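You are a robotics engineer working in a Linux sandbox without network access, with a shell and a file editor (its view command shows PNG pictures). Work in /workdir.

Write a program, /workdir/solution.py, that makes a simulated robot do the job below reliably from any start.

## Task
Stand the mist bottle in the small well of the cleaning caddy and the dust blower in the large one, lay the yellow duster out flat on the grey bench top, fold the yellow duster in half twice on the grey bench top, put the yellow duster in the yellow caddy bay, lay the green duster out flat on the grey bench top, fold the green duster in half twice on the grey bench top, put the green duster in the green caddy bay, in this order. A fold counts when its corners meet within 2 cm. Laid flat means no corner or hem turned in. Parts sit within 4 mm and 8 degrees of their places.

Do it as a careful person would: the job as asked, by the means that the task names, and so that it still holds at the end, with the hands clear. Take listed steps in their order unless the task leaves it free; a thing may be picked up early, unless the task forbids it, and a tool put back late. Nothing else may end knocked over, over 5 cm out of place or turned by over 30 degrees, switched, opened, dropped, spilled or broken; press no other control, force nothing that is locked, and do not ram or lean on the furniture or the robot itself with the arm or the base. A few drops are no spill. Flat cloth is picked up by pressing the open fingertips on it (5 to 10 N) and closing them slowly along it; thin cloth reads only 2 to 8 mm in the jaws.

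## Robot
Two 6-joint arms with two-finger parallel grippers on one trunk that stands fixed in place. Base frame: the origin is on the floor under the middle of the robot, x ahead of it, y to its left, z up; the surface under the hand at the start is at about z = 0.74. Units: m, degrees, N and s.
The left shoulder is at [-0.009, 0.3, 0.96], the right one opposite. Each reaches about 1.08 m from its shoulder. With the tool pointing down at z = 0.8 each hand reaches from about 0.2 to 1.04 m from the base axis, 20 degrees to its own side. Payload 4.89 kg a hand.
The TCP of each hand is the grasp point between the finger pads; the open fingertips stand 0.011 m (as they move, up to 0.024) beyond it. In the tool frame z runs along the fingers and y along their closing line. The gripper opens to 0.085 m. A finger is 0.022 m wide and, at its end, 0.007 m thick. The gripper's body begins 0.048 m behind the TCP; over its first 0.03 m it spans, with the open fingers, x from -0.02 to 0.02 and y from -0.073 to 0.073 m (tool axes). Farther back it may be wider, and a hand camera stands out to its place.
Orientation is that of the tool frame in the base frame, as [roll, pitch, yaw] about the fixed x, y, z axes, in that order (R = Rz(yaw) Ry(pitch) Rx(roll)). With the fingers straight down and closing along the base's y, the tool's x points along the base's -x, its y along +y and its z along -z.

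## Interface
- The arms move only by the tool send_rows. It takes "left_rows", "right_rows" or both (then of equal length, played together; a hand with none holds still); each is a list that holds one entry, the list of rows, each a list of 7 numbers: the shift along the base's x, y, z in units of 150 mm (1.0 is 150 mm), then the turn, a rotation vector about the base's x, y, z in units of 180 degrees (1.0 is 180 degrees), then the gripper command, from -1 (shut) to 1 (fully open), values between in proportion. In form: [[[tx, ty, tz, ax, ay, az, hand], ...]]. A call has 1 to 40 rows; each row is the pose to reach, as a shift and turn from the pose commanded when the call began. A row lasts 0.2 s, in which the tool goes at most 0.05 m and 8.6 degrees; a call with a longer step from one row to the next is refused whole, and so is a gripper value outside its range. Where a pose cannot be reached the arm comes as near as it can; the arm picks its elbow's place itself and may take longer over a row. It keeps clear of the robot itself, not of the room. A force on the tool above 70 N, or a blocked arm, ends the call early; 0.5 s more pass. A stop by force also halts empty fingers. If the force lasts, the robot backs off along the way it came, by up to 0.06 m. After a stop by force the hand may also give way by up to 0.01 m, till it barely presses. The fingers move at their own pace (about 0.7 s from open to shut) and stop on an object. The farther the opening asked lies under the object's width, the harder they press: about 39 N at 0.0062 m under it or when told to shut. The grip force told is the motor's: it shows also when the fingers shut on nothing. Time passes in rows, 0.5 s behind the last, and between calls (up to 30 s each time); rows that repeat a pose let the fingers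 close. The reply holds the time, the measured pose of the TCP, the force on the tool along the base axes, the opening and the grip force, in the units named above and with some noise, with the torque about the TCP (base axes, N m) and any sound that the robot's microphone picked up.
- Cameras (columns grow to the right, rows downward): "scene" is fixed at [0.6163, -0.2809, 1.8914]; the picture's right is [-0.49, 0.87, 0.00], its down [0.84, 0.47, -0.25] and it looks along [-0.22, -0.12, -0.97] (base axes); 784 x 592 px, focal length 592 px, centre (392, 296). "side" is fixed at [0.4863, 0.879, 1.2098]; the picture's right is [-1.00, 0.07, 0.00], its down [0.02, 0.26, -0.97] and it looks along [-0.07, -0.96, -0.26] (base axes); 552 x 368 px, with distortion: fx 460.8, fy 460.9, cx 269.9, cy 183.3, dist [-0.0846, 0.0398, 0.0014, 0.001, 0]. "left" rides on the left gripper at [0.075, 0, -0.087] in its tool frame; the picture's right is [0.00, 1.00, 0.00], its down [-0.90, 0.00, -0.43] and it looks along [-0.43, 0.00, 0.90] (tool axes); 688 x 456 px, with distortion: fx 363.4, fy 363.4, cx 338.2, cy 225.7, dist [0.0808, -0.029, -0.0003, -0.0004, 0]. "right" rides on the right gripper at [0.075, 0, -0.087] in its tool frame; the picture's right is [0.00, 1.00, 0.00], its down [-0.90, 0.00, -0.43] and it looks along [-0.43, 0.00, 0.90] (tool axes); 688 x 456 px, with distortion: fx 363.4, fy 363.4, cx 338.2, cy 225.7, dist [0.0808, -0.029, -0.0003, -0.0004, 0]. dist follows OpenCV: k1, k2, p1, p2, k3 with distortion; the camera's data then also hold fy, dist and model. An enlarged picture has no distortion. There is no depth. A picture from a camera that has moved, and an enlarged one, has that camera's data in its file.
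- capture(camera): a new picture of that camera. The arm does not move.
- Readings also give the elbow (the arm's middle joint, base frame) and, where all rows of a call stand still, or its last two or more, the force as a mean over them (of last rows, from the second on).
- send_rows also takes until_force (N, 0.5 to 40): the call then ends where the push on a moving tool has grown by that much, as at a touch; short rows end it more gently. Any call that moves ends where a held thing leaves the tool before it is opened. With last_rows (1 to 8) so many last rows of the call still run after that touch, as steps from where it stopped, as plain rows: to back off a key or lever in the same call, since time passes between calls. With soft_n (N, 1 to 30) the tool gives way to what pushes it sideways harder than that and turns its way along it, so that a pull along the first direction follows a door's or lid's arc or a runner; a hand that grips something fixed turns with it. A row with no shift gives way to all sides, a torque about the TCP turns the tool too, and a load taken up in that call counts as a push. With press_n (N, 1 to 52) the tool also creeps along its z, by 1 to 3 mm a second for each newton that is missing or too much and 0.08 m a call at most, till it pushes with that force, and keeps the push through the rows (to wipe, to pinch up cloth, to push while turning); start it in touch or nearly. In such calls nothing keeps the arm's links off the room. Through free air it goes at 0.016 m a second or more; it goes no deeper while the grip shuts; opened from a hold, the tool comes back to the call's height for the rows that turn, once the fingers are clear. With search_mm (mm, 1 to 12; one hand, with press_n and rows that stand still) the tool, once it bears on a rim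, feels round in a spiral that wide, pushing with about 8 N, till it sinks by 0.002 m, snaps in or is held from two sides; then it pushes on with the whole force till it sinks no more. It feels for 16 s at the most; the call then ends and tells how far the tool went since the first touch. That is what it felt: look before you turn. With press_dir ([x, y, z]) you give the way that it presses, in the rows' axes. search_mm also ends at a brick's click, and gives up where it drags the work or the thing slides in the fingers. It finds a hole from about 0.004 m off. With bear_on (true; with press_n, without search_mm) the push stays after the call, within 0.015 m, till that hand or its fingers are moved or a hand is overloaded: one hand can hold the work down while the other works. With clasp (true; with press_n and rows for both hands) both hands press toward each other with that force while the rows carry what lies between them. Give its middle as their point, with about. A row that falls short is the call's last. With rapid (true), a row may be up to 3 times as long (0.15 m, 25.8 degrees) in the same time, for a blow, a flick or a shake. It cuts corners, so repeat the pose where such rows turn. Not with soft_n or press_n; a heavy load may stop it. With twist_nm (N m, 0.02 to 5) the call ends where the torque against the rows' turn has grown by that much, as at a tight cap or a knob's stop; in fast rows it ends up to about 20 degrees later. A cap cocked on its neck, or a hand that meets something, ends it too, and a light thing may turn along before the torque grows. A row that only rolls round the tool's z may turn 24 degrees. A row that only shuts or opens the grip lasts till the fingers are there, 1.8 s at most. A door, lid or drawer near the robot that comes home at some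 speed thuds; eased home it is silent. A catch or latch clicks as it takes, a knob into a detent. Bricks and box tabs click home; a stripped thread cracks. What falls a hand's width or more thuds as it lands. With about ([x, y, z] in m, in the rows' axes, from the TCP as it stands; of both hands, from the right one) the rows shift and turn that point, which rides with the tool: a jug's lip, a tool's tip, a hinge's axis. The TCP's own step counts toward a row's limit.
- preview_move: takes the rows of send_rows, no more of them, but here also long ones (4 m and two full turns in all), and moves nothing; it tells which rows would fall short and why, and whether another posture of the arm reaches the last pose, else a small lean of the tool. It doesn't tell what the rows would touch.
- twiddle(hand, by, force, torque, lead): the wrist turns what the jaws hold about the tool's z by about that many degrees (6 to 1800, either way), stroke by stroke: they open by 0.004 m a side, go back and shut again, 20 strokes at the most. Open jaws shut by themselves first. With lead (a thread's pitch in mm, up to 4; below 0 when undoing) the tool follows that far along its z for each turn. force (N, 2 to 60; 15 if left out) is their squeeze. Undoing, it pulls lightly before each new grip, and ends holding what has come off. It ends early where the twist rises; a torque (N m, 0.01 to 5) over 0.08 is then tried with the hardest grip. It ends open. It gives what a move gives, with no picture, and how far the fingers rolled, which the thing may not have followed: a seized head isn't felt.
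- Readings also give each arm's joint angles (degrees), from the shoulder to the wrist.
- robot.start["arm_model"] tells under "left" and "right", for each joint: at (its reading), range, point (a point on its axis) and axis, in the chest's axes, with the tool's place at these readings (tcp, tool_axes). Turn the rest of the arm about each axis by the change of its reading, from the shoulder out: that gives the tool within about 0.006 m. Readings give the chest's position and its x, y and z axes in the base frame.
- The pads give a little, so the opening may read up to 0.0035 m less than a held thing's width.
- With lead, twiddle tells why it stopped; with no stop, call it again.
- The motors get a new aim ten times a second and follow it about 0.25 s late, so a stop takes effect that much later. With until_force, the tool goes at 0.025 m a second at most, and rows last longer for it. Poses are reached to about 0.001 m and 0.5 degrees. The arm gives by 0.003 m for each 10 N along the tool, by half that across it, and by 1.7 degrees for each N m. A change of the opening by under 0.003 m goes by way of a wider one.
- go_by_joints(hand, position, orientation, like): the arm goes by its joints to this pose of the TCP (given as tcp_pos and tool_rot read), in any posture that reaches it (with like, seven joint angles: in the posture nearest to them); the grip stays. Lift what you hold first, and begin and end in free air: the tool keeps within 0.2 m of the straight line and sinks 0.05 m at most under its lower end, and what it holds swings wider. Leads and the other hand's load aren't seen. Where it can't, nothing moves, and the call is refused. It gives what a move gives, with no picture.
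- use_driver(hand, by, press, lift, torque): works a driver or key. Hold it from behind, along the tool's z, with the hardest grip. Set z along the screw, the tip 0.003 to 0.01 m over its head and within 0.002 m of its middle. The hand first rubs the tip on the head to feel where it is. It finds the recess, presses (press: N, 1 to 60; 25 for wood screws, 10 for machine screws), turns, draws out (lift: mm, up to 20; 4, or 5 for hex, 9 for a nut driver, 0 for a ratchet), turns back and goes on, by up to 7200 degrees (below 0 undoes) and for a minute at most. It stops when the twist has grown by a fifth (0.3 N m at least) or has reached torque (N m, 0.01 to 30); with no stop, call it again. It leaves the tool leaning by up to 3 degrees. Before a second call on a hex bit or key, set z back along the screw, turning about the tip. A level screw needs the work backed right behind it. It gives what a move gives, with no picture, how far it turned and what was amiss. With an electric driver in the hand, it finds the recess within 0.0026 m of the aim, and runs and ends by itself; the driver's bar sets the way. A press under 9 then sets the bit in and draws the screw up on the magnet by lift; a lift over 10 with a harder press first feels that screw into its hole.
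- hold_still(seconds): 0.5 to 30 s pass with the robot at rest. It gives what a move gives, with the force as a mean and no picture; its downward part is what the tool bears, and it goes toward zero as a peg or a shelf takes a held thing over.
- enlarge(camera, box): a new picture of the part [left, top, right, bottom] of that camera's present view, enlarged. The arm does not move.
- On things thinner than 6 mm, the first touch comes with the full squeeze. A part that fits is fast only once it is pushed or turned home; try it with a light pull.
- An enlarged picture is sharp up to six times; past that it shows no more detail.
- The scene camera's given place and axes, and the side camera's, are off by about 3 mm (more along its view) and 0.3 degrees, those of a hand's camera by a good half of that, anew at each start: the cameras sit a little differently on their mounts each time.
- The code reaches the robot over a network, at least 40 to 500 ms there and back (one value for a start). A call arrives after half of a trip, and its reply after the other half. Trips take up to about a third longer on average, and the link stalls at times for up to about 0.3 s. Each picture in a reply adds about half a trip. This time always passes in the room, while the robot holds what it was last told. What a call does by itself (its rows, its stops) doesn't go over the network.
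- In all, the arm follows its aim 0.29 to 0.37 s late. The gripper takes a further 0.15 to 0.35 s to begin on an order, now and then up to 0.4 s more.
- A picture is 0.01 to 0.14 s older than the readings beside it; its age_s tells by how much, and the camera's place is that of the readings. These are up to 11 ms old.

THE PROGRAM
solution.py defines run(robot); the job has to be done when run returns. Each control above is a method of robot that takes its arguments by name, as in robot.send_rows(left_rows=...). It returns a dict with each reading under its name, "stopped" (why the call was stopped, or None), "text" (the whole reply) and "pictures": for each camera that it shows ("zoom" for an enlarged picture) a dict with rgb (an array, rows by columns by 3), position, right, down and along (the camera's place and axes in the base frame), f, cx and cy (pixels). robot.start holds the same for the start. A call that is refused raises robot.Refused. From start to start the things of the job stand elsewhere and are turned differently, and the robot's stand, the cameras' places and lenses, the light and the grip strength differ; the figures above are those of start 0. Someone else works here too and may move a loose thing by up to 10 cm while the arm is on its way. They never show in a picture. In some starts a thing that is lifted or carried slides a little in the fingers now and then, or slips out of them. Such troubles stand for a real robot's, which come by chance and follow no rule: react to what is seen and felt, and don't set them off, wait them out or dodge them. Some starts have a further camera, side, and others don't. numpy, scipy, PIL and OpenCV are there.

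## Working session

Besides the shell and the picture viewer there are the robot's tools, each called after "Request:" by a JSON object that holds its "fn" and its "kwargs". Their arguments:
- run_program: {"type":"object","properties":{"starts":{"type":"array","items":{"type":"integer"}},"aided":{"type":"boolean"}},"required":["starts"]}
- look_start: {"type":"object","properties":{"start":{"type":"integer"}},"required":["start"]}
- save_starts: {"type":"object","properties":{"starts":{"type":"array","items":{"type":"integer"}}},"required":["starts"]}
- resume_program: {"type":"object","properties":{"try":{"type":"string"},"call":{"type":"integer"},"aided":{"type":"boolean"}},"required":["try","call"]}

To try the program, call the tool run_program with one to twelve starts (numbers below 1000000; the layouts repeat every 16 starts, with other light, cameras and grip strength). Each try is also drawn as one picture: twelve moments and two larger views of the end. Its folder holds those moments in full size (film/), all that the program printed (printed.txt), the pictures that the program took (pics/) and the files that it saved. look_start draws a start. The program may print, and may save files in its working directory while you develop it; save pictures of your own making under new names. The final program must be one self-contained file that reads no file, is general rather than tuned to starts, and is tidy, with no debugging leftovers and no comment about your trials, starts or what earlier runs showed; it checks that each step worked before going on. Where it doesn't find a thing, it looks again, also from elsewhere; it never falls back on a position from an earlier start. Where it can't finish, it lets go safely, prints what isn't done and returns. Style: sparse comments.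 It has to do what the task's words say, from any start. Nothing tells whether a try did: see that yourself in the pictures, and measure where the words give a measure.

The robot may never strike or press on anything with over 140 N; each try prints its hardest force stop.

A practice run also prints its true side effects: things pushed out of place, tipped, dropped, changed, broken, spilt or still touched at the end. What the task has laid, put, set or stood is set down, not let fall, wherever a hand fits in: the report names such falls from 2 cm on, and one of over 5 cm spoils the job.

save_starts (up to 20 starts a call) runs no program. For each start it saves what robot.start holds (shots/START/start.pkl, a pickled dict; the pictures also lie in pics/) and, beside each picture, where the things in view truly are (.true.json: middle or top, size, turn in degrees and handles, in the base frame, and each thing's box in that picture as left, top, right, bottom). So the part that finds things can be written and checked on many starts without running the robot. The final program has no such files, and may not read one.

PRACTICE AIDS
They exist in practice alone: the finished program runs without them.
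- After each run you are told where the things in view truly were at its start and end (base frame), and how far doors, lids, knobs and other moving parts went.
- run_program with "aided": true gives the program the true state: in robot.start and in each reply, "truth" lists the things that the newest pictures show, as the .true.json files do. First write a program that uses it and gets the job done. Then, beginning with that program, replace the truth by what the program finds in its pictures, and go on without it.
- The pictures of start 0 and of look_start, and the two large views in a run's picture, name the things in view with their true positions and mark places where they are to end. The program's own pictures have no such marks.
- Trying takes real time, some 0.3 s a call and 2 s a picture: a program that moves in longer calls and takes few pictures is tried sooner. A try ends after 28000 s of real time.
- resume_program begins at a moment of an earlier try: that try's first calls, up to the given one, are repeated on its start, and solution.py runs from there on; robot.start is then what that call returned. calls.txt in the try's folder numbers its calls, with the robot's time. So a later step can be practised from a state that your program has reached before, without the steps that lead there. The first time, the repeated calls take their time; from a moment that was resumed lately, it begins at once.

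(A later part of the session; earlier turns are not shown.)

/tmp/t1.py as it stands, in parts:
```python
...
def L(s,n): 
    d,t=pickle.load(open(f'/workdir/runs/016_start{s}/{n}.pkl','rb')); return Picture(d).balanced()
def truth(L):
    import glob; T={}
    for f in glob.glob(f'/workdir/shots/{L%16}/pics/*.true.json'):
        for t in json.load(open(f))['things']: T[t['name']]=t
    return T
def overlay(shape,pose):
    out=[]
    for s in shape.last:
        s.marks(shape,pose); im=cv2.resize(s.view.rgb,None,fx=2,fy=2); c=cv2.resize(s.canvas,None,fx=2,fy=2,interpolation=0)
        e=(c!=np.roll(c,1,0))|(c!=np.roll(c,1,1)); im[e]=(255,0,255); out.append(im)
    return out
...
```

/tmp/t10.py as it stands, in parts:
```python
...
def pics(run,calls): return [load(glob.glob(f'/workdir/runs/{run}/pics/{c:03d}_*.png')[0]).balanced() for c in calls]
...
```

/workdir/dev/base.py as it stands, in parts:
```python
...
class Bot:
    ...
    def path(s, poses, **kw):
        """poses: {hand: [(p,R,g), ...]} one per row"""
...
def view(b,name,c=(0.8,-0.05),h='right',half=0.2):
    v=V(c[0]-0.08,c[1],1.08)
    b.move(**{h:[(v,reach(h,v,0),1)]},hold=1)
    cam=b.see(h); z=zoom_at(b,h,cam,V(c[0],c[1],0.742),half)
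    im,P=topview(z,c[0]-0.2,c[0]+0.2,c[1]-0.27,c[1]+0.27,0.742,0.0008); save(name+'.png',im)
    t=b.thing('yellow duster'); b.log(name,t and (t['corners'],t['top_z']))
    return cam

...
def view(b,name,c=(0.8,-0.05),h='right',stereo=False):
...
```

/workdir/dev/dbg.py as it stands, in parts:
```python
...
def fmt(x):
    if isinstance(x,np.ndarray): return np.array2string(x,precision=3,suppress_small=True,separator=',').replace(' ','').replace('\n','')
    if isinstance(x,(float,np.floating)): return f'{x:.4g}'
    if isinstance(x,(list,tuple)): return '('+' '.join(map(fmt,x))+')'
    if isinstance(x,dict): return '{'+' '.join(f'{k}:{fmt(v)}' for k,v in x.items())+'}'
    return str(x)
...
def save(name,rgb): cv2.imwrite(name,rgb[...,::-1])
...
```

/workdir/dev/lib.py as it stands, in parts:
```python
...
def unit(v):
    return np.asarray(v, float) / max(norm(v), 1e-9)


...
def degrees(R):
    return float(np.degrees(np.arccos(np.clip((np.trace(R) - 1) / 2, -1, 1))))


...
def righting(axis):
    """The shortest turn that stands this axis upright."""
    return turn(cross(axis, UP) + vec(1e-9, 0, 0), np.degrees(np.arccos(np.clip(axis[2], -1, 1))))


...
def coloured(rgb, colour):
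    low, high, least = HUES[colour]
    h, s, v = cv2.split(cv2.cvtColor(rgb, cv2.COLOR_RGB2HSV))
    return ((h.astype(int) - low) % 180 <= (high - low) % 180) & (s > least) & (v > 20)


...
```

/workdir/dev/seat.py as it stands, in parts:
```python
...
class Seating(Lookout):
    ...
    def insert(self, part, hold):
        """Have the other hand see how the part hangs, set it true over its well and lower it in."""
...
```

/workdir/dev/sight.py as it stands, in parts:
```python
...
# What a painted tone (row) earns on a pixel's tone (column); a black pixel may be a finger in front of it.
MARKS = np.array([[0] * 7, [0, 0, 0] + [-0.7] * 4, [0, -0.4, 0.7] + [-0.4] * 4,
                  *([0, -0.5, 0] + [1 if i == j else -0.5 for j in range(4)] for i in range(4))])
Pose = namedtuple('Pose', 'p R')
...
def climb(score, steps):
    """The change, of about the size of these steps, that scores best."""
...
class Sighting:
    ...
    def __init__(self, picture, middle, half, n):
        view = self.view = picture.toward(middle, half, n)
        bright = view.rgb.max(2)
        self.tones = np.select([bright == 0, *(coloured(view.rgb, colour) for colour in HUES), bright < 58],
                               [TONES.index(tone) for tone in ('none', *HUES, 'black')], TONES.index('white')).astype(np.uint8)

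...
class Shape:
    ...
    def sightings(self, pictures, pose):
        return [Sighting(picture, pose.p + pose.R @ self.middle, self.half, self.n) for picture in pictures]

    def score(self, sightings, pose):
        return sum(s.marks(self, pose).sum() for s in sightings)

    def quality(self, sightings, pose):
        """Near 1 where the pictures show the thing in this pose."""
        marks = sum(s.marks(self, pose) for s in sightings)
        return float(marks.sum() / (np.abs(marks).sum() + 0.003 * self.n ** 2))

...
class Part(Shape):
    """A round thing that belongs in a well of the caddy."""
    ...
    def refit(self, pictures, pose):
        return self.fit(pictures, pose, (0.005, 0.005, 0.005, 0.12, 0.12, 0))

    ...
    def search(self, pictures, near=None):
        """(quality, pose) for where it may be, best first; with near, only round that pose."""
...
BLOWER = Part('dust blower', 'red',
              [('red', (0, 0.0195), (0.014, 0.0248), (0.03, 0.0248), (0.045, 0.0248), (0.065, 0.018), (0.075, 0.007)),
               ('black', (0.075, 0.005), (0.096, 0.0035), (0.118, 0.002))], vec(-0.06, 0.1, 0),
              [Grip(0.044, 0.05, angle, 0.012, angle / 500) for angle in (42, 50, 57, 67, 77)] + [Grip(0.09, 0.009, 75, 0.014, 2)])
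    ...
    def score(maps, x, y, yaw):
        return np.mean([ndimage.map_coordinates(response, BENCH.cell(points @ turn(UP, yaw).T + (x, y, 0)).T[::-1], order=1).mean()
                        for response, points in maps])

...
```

```bash
cd /workdir; cat dev/dbg.py dev/story.py dev/pick.py dev/fake.py; cat /tmp/t6.py /tmp/t10.py /tmp/t7.py /tmp/t1.py; ls dev/data | head -50
```

```text
import sys,os,re,time,json,pickle
sys.path.insert(0,'/workdir/dev')
from lib import *
import lib
_f=None; T0=time.time(); CALLS=[0]; NOW=[0.0]
def start_no():
    m=re.search(r'start(\d+)',os.getcwd()); return int(m.group(1)) if m else 0
def fmt(x):
    if isinstance(x,np.ndarray): return np.array2string(x,precision=3,suppress_small=True,separator=',').replace(' ','').replace('\n','')
    if isinstance(x,(float,np.floating)): return f'{x:.4g}'
    if isinstance(x,(list,tuple)): return '('+' '.join(map(fmt,x))+')'
    if isinstance(x,dict): return '{'+' '.join(f'{k}:{fmt(v)}' for k,v in x.items())+'}'
    return str(x)
def log(*a):
    global _f
    if _f is None: _f=open('log.txt','a')
    print(f'[{NOW[0]:.0f}|{time.time()-T0:.0f}|c{CALLS[0]}]',*map(fmt,a),file=_f,flush=True)
KNOWN=('stops so far','time_s','left_','right_','chest','left joints allow','right joints allow')
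TRUTH=[None]
def note(self,r):
    CALLS[0]+=1
    if 'truth' in r: TRUTH[0]=r['truth']
    if 'left_tcp_pos' in r:
        self.now=r; NOW[0]=r['time_s']
        for l in r['text'].split('\n'):
            if not l.startswith(KNOWN) and 'as much as was asked' not in l and l.strip(): log('   note:',l[:200])
    return r
lib.Arms.note=note
def thing(name,truth=None):
    return next((t for t in (truth or TRUTH[0] or []) if t['name']==name),None)
def state(a,h):
    r=a.now; return f"{h} {r[h+'_tcp_pos']} {r[h+'_tool_rot']} F{r.get(h+'_mean force',r[h+'_force'])} w={r[h+'_grip_width']} ff={r[h+'_finger_force']}"
def save(name,rgb): cv2.imwrite(name,rgb[...,::-1])
def load(f):
    d=json.load(open(f[:-4]+'.json')); d['rgb']=cv2.imread(f)[...,::-1].copy(); return Picture(d)
def draw(r,marks=(),top=0.03,ticks=True):
    col=cv2.applyColorMap(np.clip(r.height/top*255,0,255).astype(np.uint8),cv2.COLORMAP_TURBO)[...,::-1].copy()
    col[~r.sure]=col[~r.sure]//2; col[~r.mask]=0
    im=r.rgb.copy(); g=r.grid
    if ticks:
        for x in np.arange(0,1.2,0.05):
            for y in np.arange(-1,1,0.05):
                u=g.cell(vec(x,y)).astype(int); cv2.circle(im,tuple(map(int,u)),1,(255,0,0),-1)
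                if abs(x)<1e-6: cv2.putText(im,f'{y:.2f}',(int(u[0])-14,12),0,0.35,(255,0,0))
                if abs(y)<1e-6: cv2.putText(im,f'{x:.2f}',(2,int(u[1])+4),0,0.35,(255,0,0))
    for m in marks:
        if m[0]=='o': cv2.circle(im,tuple(map(int,g.cell(m[1]))),5,m[2],1)
        if m[0]=='l': cv2.line(im,tuple(map(int,g.cell(m[1]))),tuple(map(int,g.cell(m[2]))),m[3],2)
        if m[0]=='t': cv2.putText(im,m[2],tuple(map(int,g.cell(m[1]))),0,0.7,(0,0,255),2)
        if m[0]=='T': cv2.putText(im,m[2],tuple(map(int,g.cell(m[1]))),0,0.9,(0,0,255),2)
    return np.hstack([im,col])

def guarded(f):
    def run(robot):
        try: f(robot)
        except Exception:
            import traceback
            log('CRASH',traceback.format_exc())
            if os.environ.get('FAKE'): raise
            print('crash, see log')
    return run

def peeker(robot,a):
    n=[0]
    def peek(points=None):
        cam='side' if 'side' in robot.start['pictures'] else 'scene'
        pic=Picture(robot.start['pictures'][cam]); c=at(a.pos('right')+vec(0,0.04,0),0.84) if points is None else points
        uv=pic.project(c); H,W=pic.rgb.shape[:2]; w=0.22*pic.f[0]/norm(c-pic.pos); h=w*H/W
        m=np.clip(uv,[w,h],[W-w,H-h]); box=[int(x) for x in (m[0]-w,m[1]-h,m[0]+w,m[1]+h)]
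        n[0]+=1; save(f'P{n[0]:02d}.png',a.note(robot.enlarge(camera=cam,box=box))['pictures']['zoom']['rgb'])
    return peek


def true_pose(part):
    t=thing(part.name)
    return t and ('TRUE',np.array(t['centre']),t.get('tilt'))
SHOTS=[0]
def shot(shape,pictures,pose):
    out=[]
    for s in shape.sightings(pictures,pose):
        s.marks(shape,pose); im=s.view.rgb.copy(); c=s.canvas
        im[(c!=np.roll(c,1,0))|(c!=np.roll(c,1,1))]=(255,0,255); out.append(im)
    SHOTS[0]+=1; save(f'S{SHOTS[0]:02d}.png',np.hstack(out))
import sys,glob,re
run=sys.argv[1]
for d in sorted(glob.glob(f'/workdir/runs/{run}_start*'),key=lambda d:int(re.findall(r'\d+',d)[-1])):
    if len(sys.argv)>2 and d.split('start')[-1] not in sys.argv[2].split(','): continue
    out=[]
    for l in open(d+'/log.txt'):
        w=l.split()
        if len(w)<2 or l[0]!='[': continue
        last=w[0]
        if w[1]=='look': out.append(f"[{w[2][1:]}:{float(w[5]):.2f}]")
        elif w[1]=='taut': out.append(f"{float(w[2])*100:.0f}{'+' if w[8]=='True' else '-'}")
        elif w[1]=='kind' and w[2]!='A': out[-1]+=w[2]
        elif w[1]=='drawn': out.append('d')
        elif w[1] in('brush','bare','FLIP','STOW'): out.append(w[1])
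        elif w[1]=='CURE': out.append(f'cure{w[2]}{float(w[4]):.0f}')
        elif w[1]=='TRY': out.append(f'v{w[2]}:{float(w[4])*1000:.1f}')
        elif w[1]=='CATCH': out.append(f'C{float(w[2])*1000:.1f}')
        elif w[1]=='MISHAP': out.append('M('+' '.join(w[2:7])[:22]+')')
        elif w[1] in('tilt','TRIAL','AGAIN','TIGHT','CRASH','cannot','trail','FOLD','STEP'): out.append(w[1]+(w[2] if w[1] in('tilt','STEP','FOLD') else ''))
    print(d.split('start')[-1],last,' '.join(out).replace('trail','T'))
import sys,cv2,numpy as np
# pick.py run cols width start:L ...   (picture over height map, cropped to the cloth)
run,cols,w=sys.argv[1],int(sys.argv[2]),int(sys.argv[3]); ims=[]; both='rgb' not in sys.argv
for x in sys.argv[4:]:
    if ':' not in x: continue
    s,ls=x.split(':')
    for l in ls.split(','):
        im=cv2.imread(f'/workdir/runs/{run}_start{s}/L{int(l):02d}.png'); W=im.shape[1]//2
        ys,xs=np.nonzero(im[:,W:].max(2)); m=(int((xs.min()+xs.max())/2),int((ys.min()+ys.max())/2)); n=int(max(np.ptp(xs),np.ptp(ys)))+40
        a,b=[cv2.resize(cv2.getRectSubPix(np.ascontiguousarray(x),(n,n),m),(w,w),interpolation=cv2.INTER_AREA) for x in (im[:,:W],im[:,W:])]
        cv2.putText(a,f'{s}:{l}',(4,w-5),0,0.5,(255,255,255),1); ims.append(np.vstack([a,b]) if both else a)
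ims+=[ims[0]*0]*(-len(ims)%cols)
cv2.imwrite('/tmp/m.png',np.vstack([np.hstack(ims[i:i+cols]) for i in range(0,len(ims),cols)]))
"""Kinematic stand-in for smoke tests: python3 dev/fake.py layout"""
import sys,os,pickle,json,glob,runpy,copy
sys.path.insert(0,'/workdir/dev'); os.environ['FAKE']='1'
from lib import *
L=int(sys.argv[1]); d=f'/tmp/fake/000_start{L}'; os.system(f'rm -rf {d}; mkdir -p {d}'); os.chdir(d)
class Refused(Exception): pass
class Fake:
    Refused=Refused
    def __init__(s):
        s.start=pickle.load(open(f'/workdir/shots/{L%16}/start.pkl','rb')); T={}
        for f in glob.glob(f'/workdir/shots/{L%16}/pics/*.true.json'):
            for t in json.load(open(f))['things']: T[t['name']]=t
        s.start['truth']=list(T.values()); s.cx=T['grey bench top']['top'][0]; s.mid=min(0,T['grey bench top']['top'][1]+0.23)
        s.p={h:np.array(s.start[h+'_tcp_pos']) for h in SIDE}; s.R={h:Rot.from_euler('xyz',s.start[h+'_tool_rot'],degrees=True).as_matrix() for h in SIDE}
        s.start['pictures']={k:v for k,v in s.start['pictures'].items()}
        s.w={h:0.085 for h in SIDE}; s.t=0; s.k=0; s.rng=np.random.default_rng(L)
        s.tex=blur(s.rng.normal(size=(1500,1500)).astype(np.float32),1.2)*0.15+1; s.tex=np.maximum(s.tex,0.5)
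    def reply(s,**kw):
        r={'stopped':None,'text':'','time_s':s.t,'pictures':{}}
        for h in SIDE:
            r.update({h+'_tcp_pos':s.p[h].round(4).tolist(),h+'_tool_rot':Rot.from_matrix(s.R[h]).as_euler('xyz',degrees=True).round(1).tolist(),h+'_force':[0,0,0],h+'_moment':[0,0,0],h+'_grip_width':max(s.w[h],0.0034),h+'_finger_force':40*(s.w[h]<0.003)})
        return {**r,**kw}
    def send_rows(s,left_rows=None,right_rows=None,**kw):
        json.dumps([left_rows,right_rows,kw]); n=set()
        for h,rows in (('left',left_rows),('right',right_rows)):
            if not rows: continue
            rows=np.array(rows[0]); n.add(len(rows)); assert 1<=len(rows)<=40 and np.abs(rows[:,6]).max()<=1
            full=np.vstack([np.zeros(7),rows]); k=3 if kw.get('rapid') else 1
            assert np.linalg.norm(np.diff(full[:,:3],axis=0),axis=1).max()*0.15<=0.0501*k,'step'
            rs=Rot.from_rotvec(full[:,3:6]*np.pi); assert np.degrees((rs[1:]*rs[:-1].inv()).magnitude()).max()<=8.61*k,'turn'
            if kw.get('until_force'): rows=rows[:max(1,len(rows)//6)]
            for r in rows:
                p=s.p[h]+r[:3]*0.15; R=Rot.from_rotvec(r[3:6]*np.pi).as_matrix()@s.R[h]; sp,ro=stretch(h,p,R)
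                if sp>0.82 or abs(ro)>175: print('  far',h,p.round(3),round(sp,3),round(ro)); break
            r=rows[-1]; s.p[h]=s.p[h]+r[:3]*0.15; s.R[h]=Rot.from_rotvec(r[3:6]*np.pi).as_matrix()@s.R[h]; s.w[h]=(r[6]+1)*0.0425
        assert len(n)==1; s.t+=0.7+0.2*n.pop()
        g=gap(*[body(h,s.p[h],s.R[h],s.w[h]) for h in SIDE])
        if g<0: print('  arms close',g,s.p)
        if kw.get('press_n'): s.k+=1
        return s.reply()
    def hold_still(s,seconds): s.t+=seconds; return s.reply()
    def pic(s,c,box=None):
        if c not in SIDE: return s.start['pictures'][c]
        R=s.R[c]; d=dict(position=s.p[c]+R@vec(.075,0,-.087),right=R@vec(0,1,0),down=R@unit(vec(-.9,0,-.43)),along=R@unit(vec(-.43,0,.9)),f=363.4,cx=338.2,cy=225.7,rgb=None)
        if box:
            k=688/(box[2]-box[0]); d.update(f=363.4*k,cx=(338.2-box[0])*k,cy=(225.7-box[1])*k)
        uv=np.stack(np.meshgrid(np.arange(688.),np.arange(456.)),-1); P=Picture(d).onto(uv,0.743)
        rng=np.random.default_rng(L*100+s.k); q=np.array([[-1,-1],[1,-1],[1,1],[-1,1]])*0.145
        q=q*(1-rng.random((4,1))*rng.choice([0.03,0.15,0.3,0.7]))+vec(s.cx+0.21,-0.02)
        log=open('log.txt').read() if os.path.exists('log.txt') else ''; log=log[log.rfind('STEP'):]; green=log.startswith('STEP green')
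        if log.count('tilt ')==1: q=np.array([[-1,-.52],[1,-.52],[1,.52],[-1,.52]])@turn(UP,-19)[:2,:2]*0.145+vec(s.cx+0.2,s.mid)
        if log.count('tilt ')>=2: q=np.array([[-1,-1],[1,-1],[1,1],[-1,1]])*0.075+vec(s.cx+0.145,s.mid)
        if 'trail' not in log: q=np.array([way(x)[:2] for x in range(0,360,30)])*0.08+next(t['centre'][:2] for t in s.start['truth'] if t['name']==('green' if green else 'yellow')+' duster')
        if 'STOW' in log: q=np.array([[-1,-1],[1,-1],[1,1],[-1,1]])*0.07+eval(log[log.index('STOW')+5:].split()[0])[:2]
        cell=lambda p:(np.asarray(p)[...,:2]+vec(0,1))*750
        m=np.zeros((1500,1500),np.uint8); cv2.fillPoly(m,[cell(q).astype(np.int32)],1)
        u=cell(P).astype(np.float32); T=cv2.remap(s.tex*m,u[...,0],u[...,1],1)[...,None]
        d['rgb']=np.clip(np.where(T>0.4,T*(vec(60,150,80) if green else vec(190,160,40)),150),0,255).astype(np.uint8); return d
    def capture(s,camera): return s.reply(pictures={camera:s.pic(camera)})
    def enlarge(s,camera,box): json.dumps(box); return s.reply(pictures={'zoom':s.pic(camera,box)})
f=Fake(); runpy.run_path('/workdir/solution.py')['run'](f); print('ok',L,round(f.t))
import sys,os; sys.path.insert(0,'/tmp'); os.chdir('/tmp')
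from t1 import *
import hands,seat,sight
from seat import *
for m in (hands,seat): m.log=lambda *a:print('   ',*map(fmt,a))
sight.log=lambda *a:0
class R: pass
for s in map(int,sys.argv[1:]):
    r=R(); r.start=pickle.load(open(f'/workdir/shots/{s}/start.pkl','rb')); T=truth(s)
    w=Seating(Arms(r)); S=[Picture(d).balanced() for d in pickle.load(open(f'/workdir/dev/data/O{s}.pkl','rb'))]
    w.overview=lambda:S; hands.log=lambda *a:0; w.take_stock(); print(s,'heaps',[fmt((w.heaps[c]-T[c+' duster']['centre'])[:2]) if w.heaps[c] is not None and c+' duster' in T else w.heaps[c] for c in BAYS],'mid',round(w.mid,3),'near',round(w.near-T['grey bench top']['top'][0],3))
    for h in SIDE: w.a.now[h+'_tcp_pos']=w.rest(h)[0][0]; w.a.now[h+'_tool_rot']=[180,0,180]
    for part in PARTS:
        pose=settled(part,w.guesses[part][0],8)
        if pose.R[2,2]<0.5: pose=settled(part,part.search([Picture(pickle.load(open(f"/workdir/runs/016_start{s}/{part.name[5:7]}{k}.pkl","rb"))[0]).balanced() for k in (0,1)],pose)[0][1],6)
        t=time.time(); v=[w.views(h,pose.p+pose.R@part.middle,body(OTHER[h],*w.rest(OTHER[h])[0][:2]))[:1] for h in SIDE]; print('   views',[fmt(x[0][0]) if x else None for x in v],round(time.time()-t,2))
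        t=time.time()
        try: w.plan(part,pose)
        except Mishap as e: print('   MISHAP',e)
        print('   t',round(time.time()-t,1)); w.place_part(part,[Pose(w.well(part),np.eye(3))])
import sys,os,glob; sys.path.insert(0,'/tmp'); os.chdir('/tmp')
from t1 import *
from seat import *
def pics(run,calls): return [load(glob.glob(f'/workdir/runs/{run}/pics/{c:03d}_*.png')[0]).balanced() for c in calls]
if __name__=='__main__':
  rows=[]
  for run,calls,p,ax in (('023_start191',(173,175),(0.64,0.061,0.762),(-0.049,-0.997,0.063)),('023_start204',(61,63),(0.395,0.178,0.768),(0.886,0.455,-0.085))):
    P=pics(run,calls); pose=Pose(vec(*p),righting(unit(ax)).T); S=BLOWER.sightings(P,pose)
    for name,g in (('same',pose),('flip',BLOWER.flipped(pose)),('flip2',Pose(pose.p+pose.R[:,2]*0.066,BLOWER.flipped(pose).R))):
        q,f=BLOWER.refit(P,g); print(run,name,round(q,3),round(BLOWER.score(BLOWER.sightings(P,f),f)),fmt(f.p),fmt(f.R[:,2]),round(BLOWER.lowest(f),3))
    rows.append(np.hstack(overlay(BLOWER,f)+[cv2.resize(np.array([(0,0,0),(255,255,255),(90,90,90),(255,255,0),(0,255,0),(0,0,255),(255,0,0)],np.uint8)[s.tones],None,fx=2,fy=2,interpolation=0) for s in BLOWER.last[:1]]))
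  save('/tmp/m.png',np.vstack(rows))
exec(open('/tmp/t6.py').read().split('for s in map')[0])
for s,part in ((15,BLOWER),(12,BOTTLE)):
    r=R(); r.start=pickle.load(open(f'/workdir/shots/{s}/start.pkl','rb')); T=truth(s)
    w=Seating(Arms(r)); S=[Picture(d).balanced() for d in pickle.load(open(f'/workdir/dev/data/O{s}.pkl','rb'))]
    w.overview=lambda:S; hands.log=lambda *a:0; w.take_stock()
    if part is BLOWER: w.place_part(BOTTLE,[Pose(w.well(BOTTLE),np.eye(3))])
    pose=settled(part,part.search([Picture(pickle.load(open(f"/workdir/runs/016_start{s}/{part.name[5:7]}{k}.pkl","rb"))[0]).balanced() for k in (0,1)],w.guesses[part][0])[0][1],6)
    print(fmt(pose.p),fmt(pose.R[:,2]),part.lowest(pose))
    for hand,grip,flip in itertools.product(SIDE,part.grips,(1,-1)):
        a=w.holds(part,pose,hand,grip,flip,(0.016,0.008,0.005)); b=w.holds(part,Pose(w.well(part),np.eye(3)),hand,grip,flip,(0.006,))
        print(hand,grip[::2],flip,[(round(h.cost,1),round(stretch(hand,h.p,h.R)[1]),h.opening) for h in sorted(a,key=lambda h:h.cost)[:2]],'|',len(b),[(round(h.cost,1),round(stretch(hand,h.p,h.R)[1])) for h in sorted(b,key=lambda h:h.cost)[:2]])
import sys; sys.path.insert(0,'/workdir/dev')
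from sight import *
def L(s,n): 
    d,t=pickle.load(open(f'/workdir/runs/016_start{s}/{n}.pkl','rb')); return Picture(d).balanced()
def truth(L):
    import glob; T={}
    for f in glob.glob(f'/workdir/shots/{L%16}/pics/*.true.json'):
        for t in json.load(open(f))['things']: T[t['name']]=t
    return T
def overlay(shape,pose):
    out=[]
    for s in shape.last:
        s.marks(shape,pose); im=cv2.resize(s.view.rgb,None,fx=2,fy=2); c=cv2.resize(s.canvas,None,fx=2,fy=2,interpolation=0)
        e=(c!=np.roll(c,1,0))|(c!=np.roll(c,1,1)); im[e]=(255,0,255); out.append(im)
    return out
if __name__=='__main__':
  rows=[]
  for s in (3,4,5,10,12,15):
    T=truth(s); S=[L(s,'S_left'),L(s,'S_right')]
    t=time.time(); q,c=find_caddy(S); print(s,'caddy',fmt(q),fmt((c.p-T['cleaning caddy']['centre'])[:2]*1000),fmt(heading(c.R[:,0])),round(time.time()-t,1))
    q,c=find_caddy([L(s,'C')]); print('   C',fmt(q),fmt((c.p-T['cleaning caddy']['centre'])[:2]*1000),fmt(heading(c.R[:,0])))
    row=[]
    for part,n in ((BOTTLE,'bo'),(BLOWER,'bl')):
        t=time.time(); f=part.search(S); H=part.rings[-1][0]
        err=lambda p:fmt(((p.p+p.R[:,2]*H/2)-T[part.name]['centre'])*1000)+' tilt '+fmt(np.degrees(np.arccos(p.R[2,2])))
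        print('  ',n,[(round(q,2),err(p)) for q,p in f],round(time.time()-t,1))
        t=time.time(); q,p=part.refit([L(s,n+'0'),L(s,n+'1')],f[0][1]); print('     close',fmt(q),err(p),round(time.time()-t,1)); row+=overlay(part,p)
    rows.append(np.hstack(row))
  save('/tmp/m.png',np.vstack(rows[:2]+rows[4:]))
O0.pkl
O1.pkl
O10.pkl
O11.pkl
O12.pkl
O13.pkl
O14.pkl
O15.pkl
O2.pkl
O3.pkl
O4.pkl
O5.pkl
O6.pkl
O7.pkl
O8.pkl
O9.pkl
```

```bash
cd /workdir; cp dev/lib.py dev/lib_023.py; cp dev/sight.py dev/sight_023.py; cp dev/hands.py dev/hands_023.py; cp dev/seat.py dev/seat_023.py; python3 /tmp/t10.py
```

```text
023_start191 same 0.894 7355 [0.64,0.061,0.76] [-0.046,-0.993,0.11] 0.737
023_start191 flip 0.888 7091 [0.637,-0.003,0.768] [0.02,0.993,-0.117] 0.738
023_start191 flip2 0.887 7097 [0.637,-0.003,0.767] [0.021,0.993,-0.117] 0.738
023_start204 same 0.906 7173 [0.395,0.178,0.767] [0.881,0.467,-0.074] 0.739
023_start204 flip 0.907 7036 [0.452,0.209,0.764] [-0.87,-0.493,0.005] 0.739
023_start204 flip2 0.906 7049 [0.452,0.208,0.763] [-0.877,-0.48,0.014] 0.739
```

View /tmp/m.png

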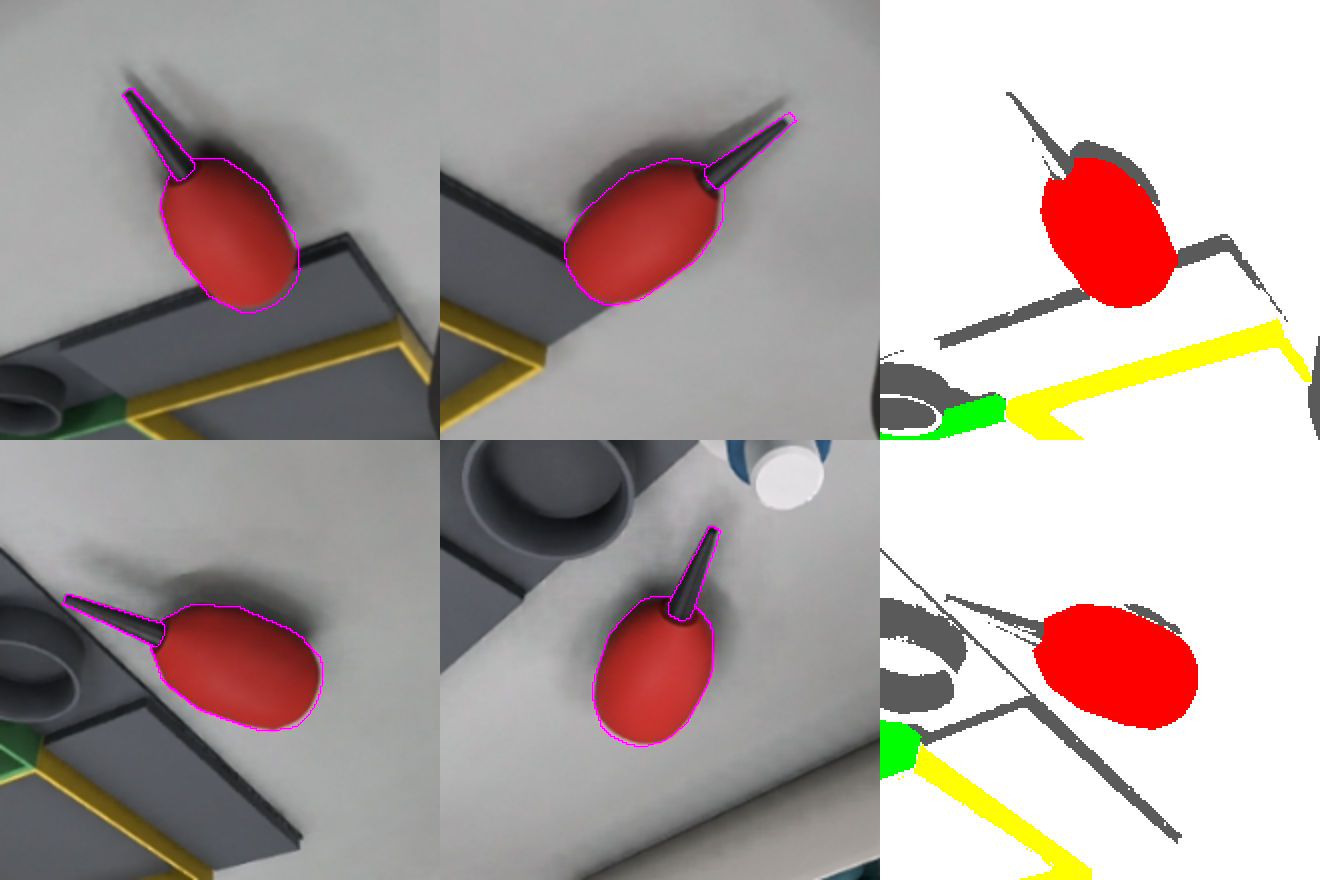

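```bash
cd /workdir; python3 - <<'E'
import re
s=open('dev/sight.py').read()
s=s.replace("""[0, -0.4, 0.7] + [-0.4] * 4,""","""[0, -1, 1] + [-0.5] * 4,""")
s=s.replace("""        self.tones = np.select([bright == 0, *(coloured(view.rgb, colour) for colour in HUES), bright < 58],
""","""        dark = bright < np.clip(0.68 * cv2.morphologyEx(bright, cv2.MORPH_CLOSE, np.ones((19, 19))), 58, 100)
        self.tones = np.select([bright == 0, *(coloured(view.rgb, colour) for colour in HUES), dark],
""")
open('dev/sight.py','w').write(s)
E
cat > /tmp/t11.py <<'E'
import sys,os,glob; sys.path.insert(0,'/tmp'); os.chdir('/tmp')
from t10 import *
sets=[]
for run,calls,p,ax in (('023_start191',(173,175),(0.637,-0.003,0.768),(0.02,0.993,-0.117)),('023_start204',(61,63),(0.452,0.209,0.764),(-0.87,-0.493,0.005))):
    sets.append([pics(run,calls),Pose(vec(*p),righting(unit(ax)).T)])
for s in (3,4,5,10,12,15):
    P=[L(s,'bl0'),L(s,'bl1')]; T=truth(s)['dust blower']; f=BLOWER.search([L(s,'S_left'),L(s,'S_right')])[0][1]
    f=BLOWER.search(P,f)[0][1]; sets.append([P,f]); print(s,T['centre'],T['size'],fmt(f.p),fmt(f.R[:,2]))
def make(x):
    c,a,b,foot,top,r0,r1=x
    hs=np.array([0,0.005,0.012,0.022,0.033,0.044,0.054,0.063,top])
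    rings=[(h,a*np.sqrt(max(0.01,1-((h-c)/b)**2))) for h in hs]; rings[0]=(0,foot)
    return Part('b','red',[('red',*rings),('black',(top,r0),(0.118,r1))],BLOWER.well,[])
x=np.array([0.033,0.025,0.041,0.015,0.071,0.007,0.002])
for it in range(3):
    B=make(x)
    for s in sets: q,s[1]=B.refit(s[0],s[1]); 
    S=[B.sightings(*s) for s in sets]
    x=x+climb(lambda d:sum(make(x+d).score(a,s[1]) for a,s in zip(S,sets)),np.array([2,1,2,2,2,1,0.5])*0.001)
    print(x.round(4),[ (round(B.quality(a,s[1]),2),round(float(s[1].p[2]),4),round(degrees(righting(s[1].R[:,2])),1)) for a,s in zip(S,sets)])
print(fmt(make(x).rings))
rows=[]
B=make(x)
for s in sets[:2]+sets[2:4]:
    q,f=B.refit(*s); rows.append(np.hstack(overlay(B,f)))
save('/tmp/m.png',np.vstack([np.hstack(rows[:2]),np.hstack(rows[2:])]))
E
python3 /tmp/t11.py
```

```text
3 [0.696, -0.403, 0.799] [0.05, 0.05, 0.118] [0.696,-0.402,0.739] [-0.001,-0.003,1.]
4 [0.534, -0.043, 0.811] [0.05, 0.05, 0.118] [0.534,-0.042,0.753] [-0.005,-0.004,1.]
5 [0.719, -0.031, 0.799] [0.05, 0.05, 0.118] [0.719,-0.033,0.738] [0.006,0.002,1.]
10 [0.66, 0.138, 0.799] [0.05, 0.05, 0.118] [0.658,0.139,0.74] [0.006,0.003,1.]
12 [0.509, 0.191, 0.799] [0.05, 0.05, 0.118] [0.509,0.189,0.739] [0.004,-0.006,1.]
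15 [0.64, 0.056, 0.76] [0.05, 0.05, 0.118] [0.638,-0.001,0.768] [0.02,0.993,-0.117]
[0.0301 0.0256 0.0462 0.0188 0.074  0.0052 0.0017] [(0.89, 0.7706, 99.9), (0.9, 0.7662, 91.7), (0.88, 0.7404, 1.4), (0.88, 0.7539, 1.7), (0.88, 0.7405, 1.6), (0.87, 0.7423, 1.9), (0.88, 0.7398, 1.6), (0.93, 0.7692, 96.6)]
[0.0294 0.0257 0.0477 0.0183 0.075  0.0051 0.0014] [(0.93, 0.7673, 96.6), (0.95, 0.7637, 89.5), (0.95, 0.7398, 0.1), (0.94, 0.7543, 0.2), (0.95, 0.7398, 0.4), (0.95, 0.7414, 0.7), (0.95, 0.7396, 0.8), (0.96, 0.7676, 95.9)]
[0.0295 0.0256 0.0485 0.0176 0.0753 0.0052 0.0013] [(0.94, 0.7672, 96.4), (0.96, 0.7637, 89.6), (0.96, 0.7397, 0.2), (0.95, 0.7539, 0.2), (0.96, 0.7396, 0.3), (0.96, 0.741, 0.4), (0.95, 0.7399, 0.6), (0.96, 0.7676, 95.6)]
((0 0.01762) (0.005 0.02212) (0.012 0.0239) (0.022 0.0253) (0.033 0.02554) (0.044 0.02443) (0.054 0.02209) (0.063 0.01851) (0.07527 0.005234) (0.07527 0.008446) (0.118 0.001332))
```

View /tmp/m.png

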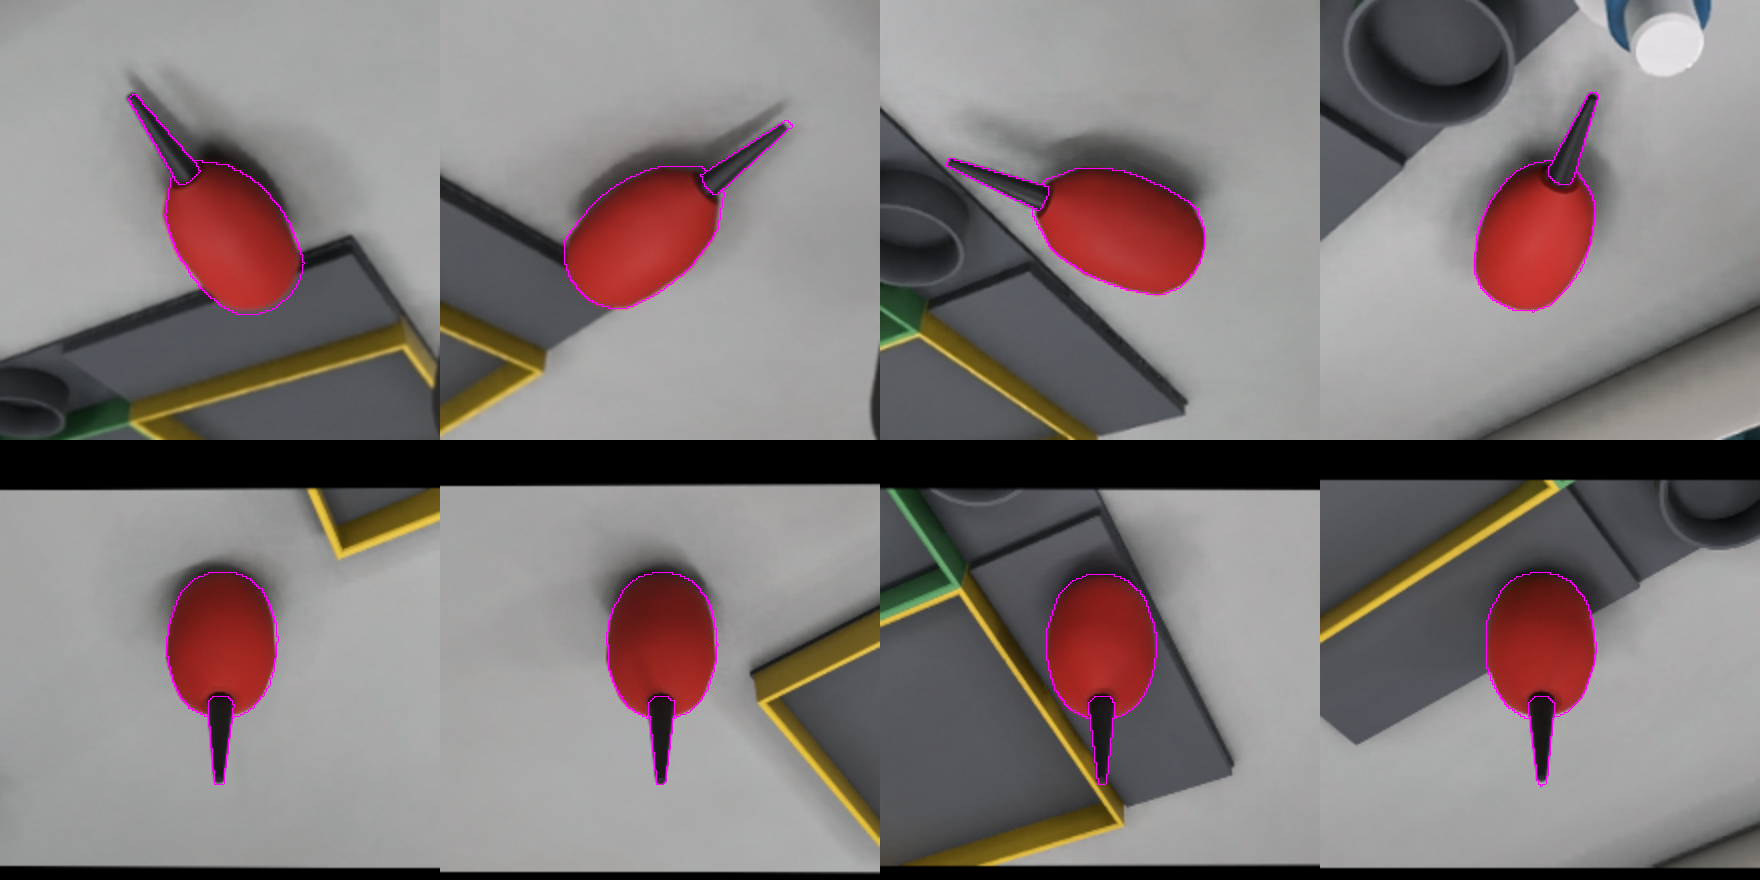

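```bash
cd /workdir; cut -c1-330 runs/023_start195/log.txt | grep -v register | head -48; echo; cut -c1-330 runs/023_start179/log.txt | grep -v register | sed -n 5,14p
```

```text
[6|25|c6] caddy 0.659 [0.488,-0.203,0.74] 0.3516
[6|26|c6] walls 0.8928 0.8825
[6|35|c6] tub 0.5893 [0.598,-0.738,0.74] 10.18
[6|48|c6] stock wall 1.042 -0.978 basket 0.7206 [0.507,0.279,0.74] mid -0.05045 {yellow:[0.524,-0.773,0.74] green:[0.664,-0.733,0.74]} {mist bottle:(([0.471,0.122,0.762] [-0.999,-0.023,-0.031]) ([0.385,0.12,0.758] [0.998,0.032,0.062])) dust blower:(([0.7,-0.403,0.74] [-0.011,0.015,1.]) ([0.671,-0.398,0.779] [0.954,-0.206,-0.216]
[6|48|c6] STEP mist bottle
[22|61|c9] inspect left 0.3572 [0.322,0.061,0.91] [0.486,0.017,0.91]
[22|65|c10] found mist bottle ((0.875 [0.472,0.123,0.758] [-0.999,-0.022,-0.023]) (0.8594 [0.473,0.121,0.761] [-0.998,0.013,-0.055])) (TRUE [0.415,0.122,0.758] 90)
[22|66|c10] off [133.76,227.798,16.335]
[22|68|c10] slack 0.01364 0 ()
[22|68|c10] MISHAP no hold on the mist bottle within reach left [0.4847, 0.0165, 0.9101] [-180.0, 22.6, -60.4] F[0.0, -0.15, 0.05] w=0.0853 ff=0.0 right [0.5619, -0.4882, 0.9983] [179.9, -0.1, 179.8] F[-0.35, 0.09, -0.23] w=0.0854 ff=0.1
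[34|78|c13] inspect right 0.2835 [0.322,0.062,0.908] [0.458,0.006,0.908]
[34|82|c14] found mist bottle ((0.8801 [0.473,0.126,0.757] [-0.998,-0.053,0.017]) (0.8803 [0.472,0.126,0.758] [-0.998,-0.059,0.019])) (TRUE [0.415,0.122,0.758] 90)
[34|82|c14] off [135.057,230.516,14.497]
[34|84|c14] slack 0.01577 38 ((5.64 right (0.102 75 0.8)) (5.641 right (0.102 75 0.8)) (5.643 right (0.102 75 0.8)))
[34|84|c14] plan 38 5.64 right (0.102 0.02 75 0.016 0.8) 0.03 [0.213,0.633,-0.744] [-0.977,0.114,-0.182] -> [-0.837,0.483,-0.259] [-0.224,0.129,0.966] z 0.9021 views 0.635 0
[41|91|c16] own view 0.805 [-2.399,-1.919,0.] (TRUE [0.415,0.122,0.758] 90)
[45|94|c17] at right [0.3704, 0.1068, 0.7727] [139.2, 10.5, 173.5] F[-0.3, 0.9, -0.2] w=0.0297 ff=0.0
[48|97|c19] MISHAP the fingers met something left [0.5599, 0.3898, 1.0004] [-179.9, -0.1, -179.8] F[0.4, 0.0, -0.8] w=0.0853 ff=0.1 right [0.3546, 0.0621, 0.8256] [139.2, 10.5, 173.5] F[-0.1, -0.4, 0.5] w=0.0305 ff=0.0
[55|106|c22] inspect left 0.3273 [0.324,0.064,0.908] [0.459,0.007,0.908]
[55|109|c23] found mist bottle ((0.8945 [0.471,0.125,0.754] [-0.998,-0.045,0.034]) (0.8946 [0.471,0.125,0.755] [-0.998,-0.047,0.03])) (TRUE [0.415,0.122,0.758] 90)
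[55|109|c23] off [133.565,229.519,14.489]
[55|110|c23] slack 0.01495 44 ((5.75 right (0.102 75 0.8)) (5.798 left (0.102 75 0.8)) (5.804 right (0.102 75 0.8)))
[55|111|c23] plan 44 5.75 right (0.102 0.02 75 0.016 0.8) 0.03 [0.206,0.631,-0.748] [-0.979,0.123,-0.166] -> [-0.933,0.25,-0.259] [-0.25,0.067,0.966] z 0.9021 views 0.7788 0
[64|119|c25] own view 0.7796 [-3.436,-3.633,0.] (TRUE [0.415,0.122,0.758] 90)
[68|127|c26] at right [0.3666, 0.1111, 0.7765] [139.4, 9.3, 173.3] F[-0.2, -0.8, -0.1] w=0.03 ff=0.1
[71|137|c28] MISHAP the fingers met something left [0.5592, 0.3896, 1.0002] [180.0, 0.1, -180.0] F[0.4, -1.1, 0.4] w=0.0853 ff=0.1 right [0.3521, 0.0668, 0.8288] [139.4, 9.3, 173.3] F[0.4, 0.1, -0.7] w=0.0304 ff=0.0
[78|145|c31] inspect left 0.39 [0.341,0.038,0.909] [0.487,0.019,0.909]
[78|148|c32] found mist bottle ((0.8909 [0.471,0.126,0.755] [-0.998,-0.053,0.022]) (0.8909 [0.472,0.124,0.758] [-1.,-0.016,-0.024])) (TRUE [0.415,0.122,0.758] 90)
[78|148|c32] off [133.51,230.587,14.496]
[78|148|c32] DONE mist bottle False
[78|148|c32] STEP dust blower
[87|157|c35] inspect right 0.3055 [0.583,-0.434,0.933] [0.639,-0.298,0.933]
[87|163|c36] found dust blower ((0.9012 [0.697,-0.403,0.741] [-0.003,0.008,1.]) (0.749 [0.683,-0.38,0.768] [0.49,-0.861,0.138])) (TRUE [0.696,-0.403,0.799] 0)
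[87|163|c36] off [269.203,-299.265,-3.249]
[87|170|c36] slack 0 1370 ((0.4883 right (0.044 42 0.084)) (0.4888 right (0.044 42 0.084)) (0.5671 right (0.044 42 0.084)))
[87|171|c36] plan 1370 0.4883 right (0.044 0.05 42 0.012 0.084) 0.082 [-0.646,0.173,-0.743] [-0.718,0.192,0.669] -> [-0.646,0.173,-0.743] [-0.718,0.192,0.669] z 0.8489 views 0.3025 0
[94|178|c38] own view 0.8768 [-1.231,0.194,0.] (TRUE [0.696,-0.403,0.799] 0)
[98|182|c39] at right [0.7059, -0.4064, 0.7956] [180.0, -41.8, 164.7] F[0.2, 0.2, -0.5] w=0.0819 ff=0.2
[100|184|c40] shut right [0.7061, -0.4063, 0.7958] [180.0, -41.8, 164.7] F[0.05, 0.1, -0.03] w=0.0487 ff=22.3
[109|196|c43]    note: left hand out of reach, approached as far as the arm can: row 13 (row 13: the arm would meet the other arm; short by 0.026 m and 1.0 degrees)
[109|196|c43] MISHAP out of reach left [0.3231, -0.1141, 0.9651] [-179.7, 21.9, -165.3] F[-0.2, -0.1, -0.2] w=0.0853 ff=0.1 right [0.4346, -0.1074, 0.8391] [179.7, -41.9, 165.2] F[0.0, -0.7, -1.0] w=0.0487 ff=22.9
[119|206|c46] lowered 0.0807 0.0449 right [0.4366, -0.0261, 0.7958] [179.7, -41.9, 165.2] F[1.1, 0.8, 0.0] w=0.0487 ff=22.6
[128|221|c54] caddy 0.6608 [0.488,-0.203,0.74] 0.525
[128|221|c54] walls 0.01405 0.9627
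[128|223|c54] tub 0.585 [0.599,-0.738,0.74] 10.49
[128|227|c54] stock wall 0.852 -0.978 basket 0.7645 [0.508,0.28,0.74] mid -0.049 {yellow:[0.518,-0.77,0.74] green:[0.663,-0.734,0.74]} {mist bottle:(([0.472,0.122,0.766] [-0.995,-0.01,-0.099]) ([0.384,0.121,0.758] [0.999,0.028,0.019])) dust blower:(([0.427,-0.023,0.741] [0.001,0.005,1.]) ([0.421,0.,0.771] [0.264,-0.961,-0.075]))
[142|239|c57] inspect left 0.3365 [0.322,-0.083,0.935] [0.458,-0.139,0.935]
[142|242|c58] found dust blower ((0.909 [0.426,-0.022,0.739] [-0.01,-0.013,1.]) (0.7496 [0.404,-0.036,0.771] [0.854,0.518,0.046])) (TRUE [0.426,-0.023,0.799] 0)

[8|32|c6] STEP mist bottle
[27|46|c9] inspect left 0.3889 [0.322,0.063,0.911] [0.457,0.007,0.911]
[27|49|c10] found mist bottle ((0.8781 [0.473,0.125,0.758] [-0.999,-0.043,0.012]) (0.8795 [0.473,0.124,0.758] [-0.999,-0.034,0.018])) (TRUE [0.415,0.121,0.758] 90)
[27|49|c10] off [134.06,227.139,14.499]
[27|50|c10] slack 0.01096 38 ((5.622 right (0.102 75 0.8)) (5.659 right (0.102 75 0.8)) (5.671 left (0.102 75 0.8)))
[27|51|c10] plan 38 5.622 right (0.102 0.02 75 0.016 0.8) 0.03 [0.223,0.631,-0.743] [-0.975,0.125,-0.186] -> [-0.933,0.25,-0.259] [-0.25,0.067,0.966] z 0.9021 views 0.7876 0
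[36|58|c12] own view 0.7999 [-0.757,-0.598,0.] (TRUE [0.415,0.121,0.758] 90)
[42|62|c13] at right [0.3671, 0.1093, 0.7726] [139.1, 10.6, 172.8] F[0.0, -0.1, 0.9] w=0.0299 ff=0.0
[43|63|c14] shut right [0.3671, 0.1093, 0.7725] [139.1, 10.6, 172.7] F[-0.08, 0.09, 0.13] w=0.0207 ff=30.2
[54|77|c17]    note: left hand out of reach, approached as far as the arm can: row 13 (row 13: the arm would meet the other arm; short by 0.011 m and 0.0 degrees)
```

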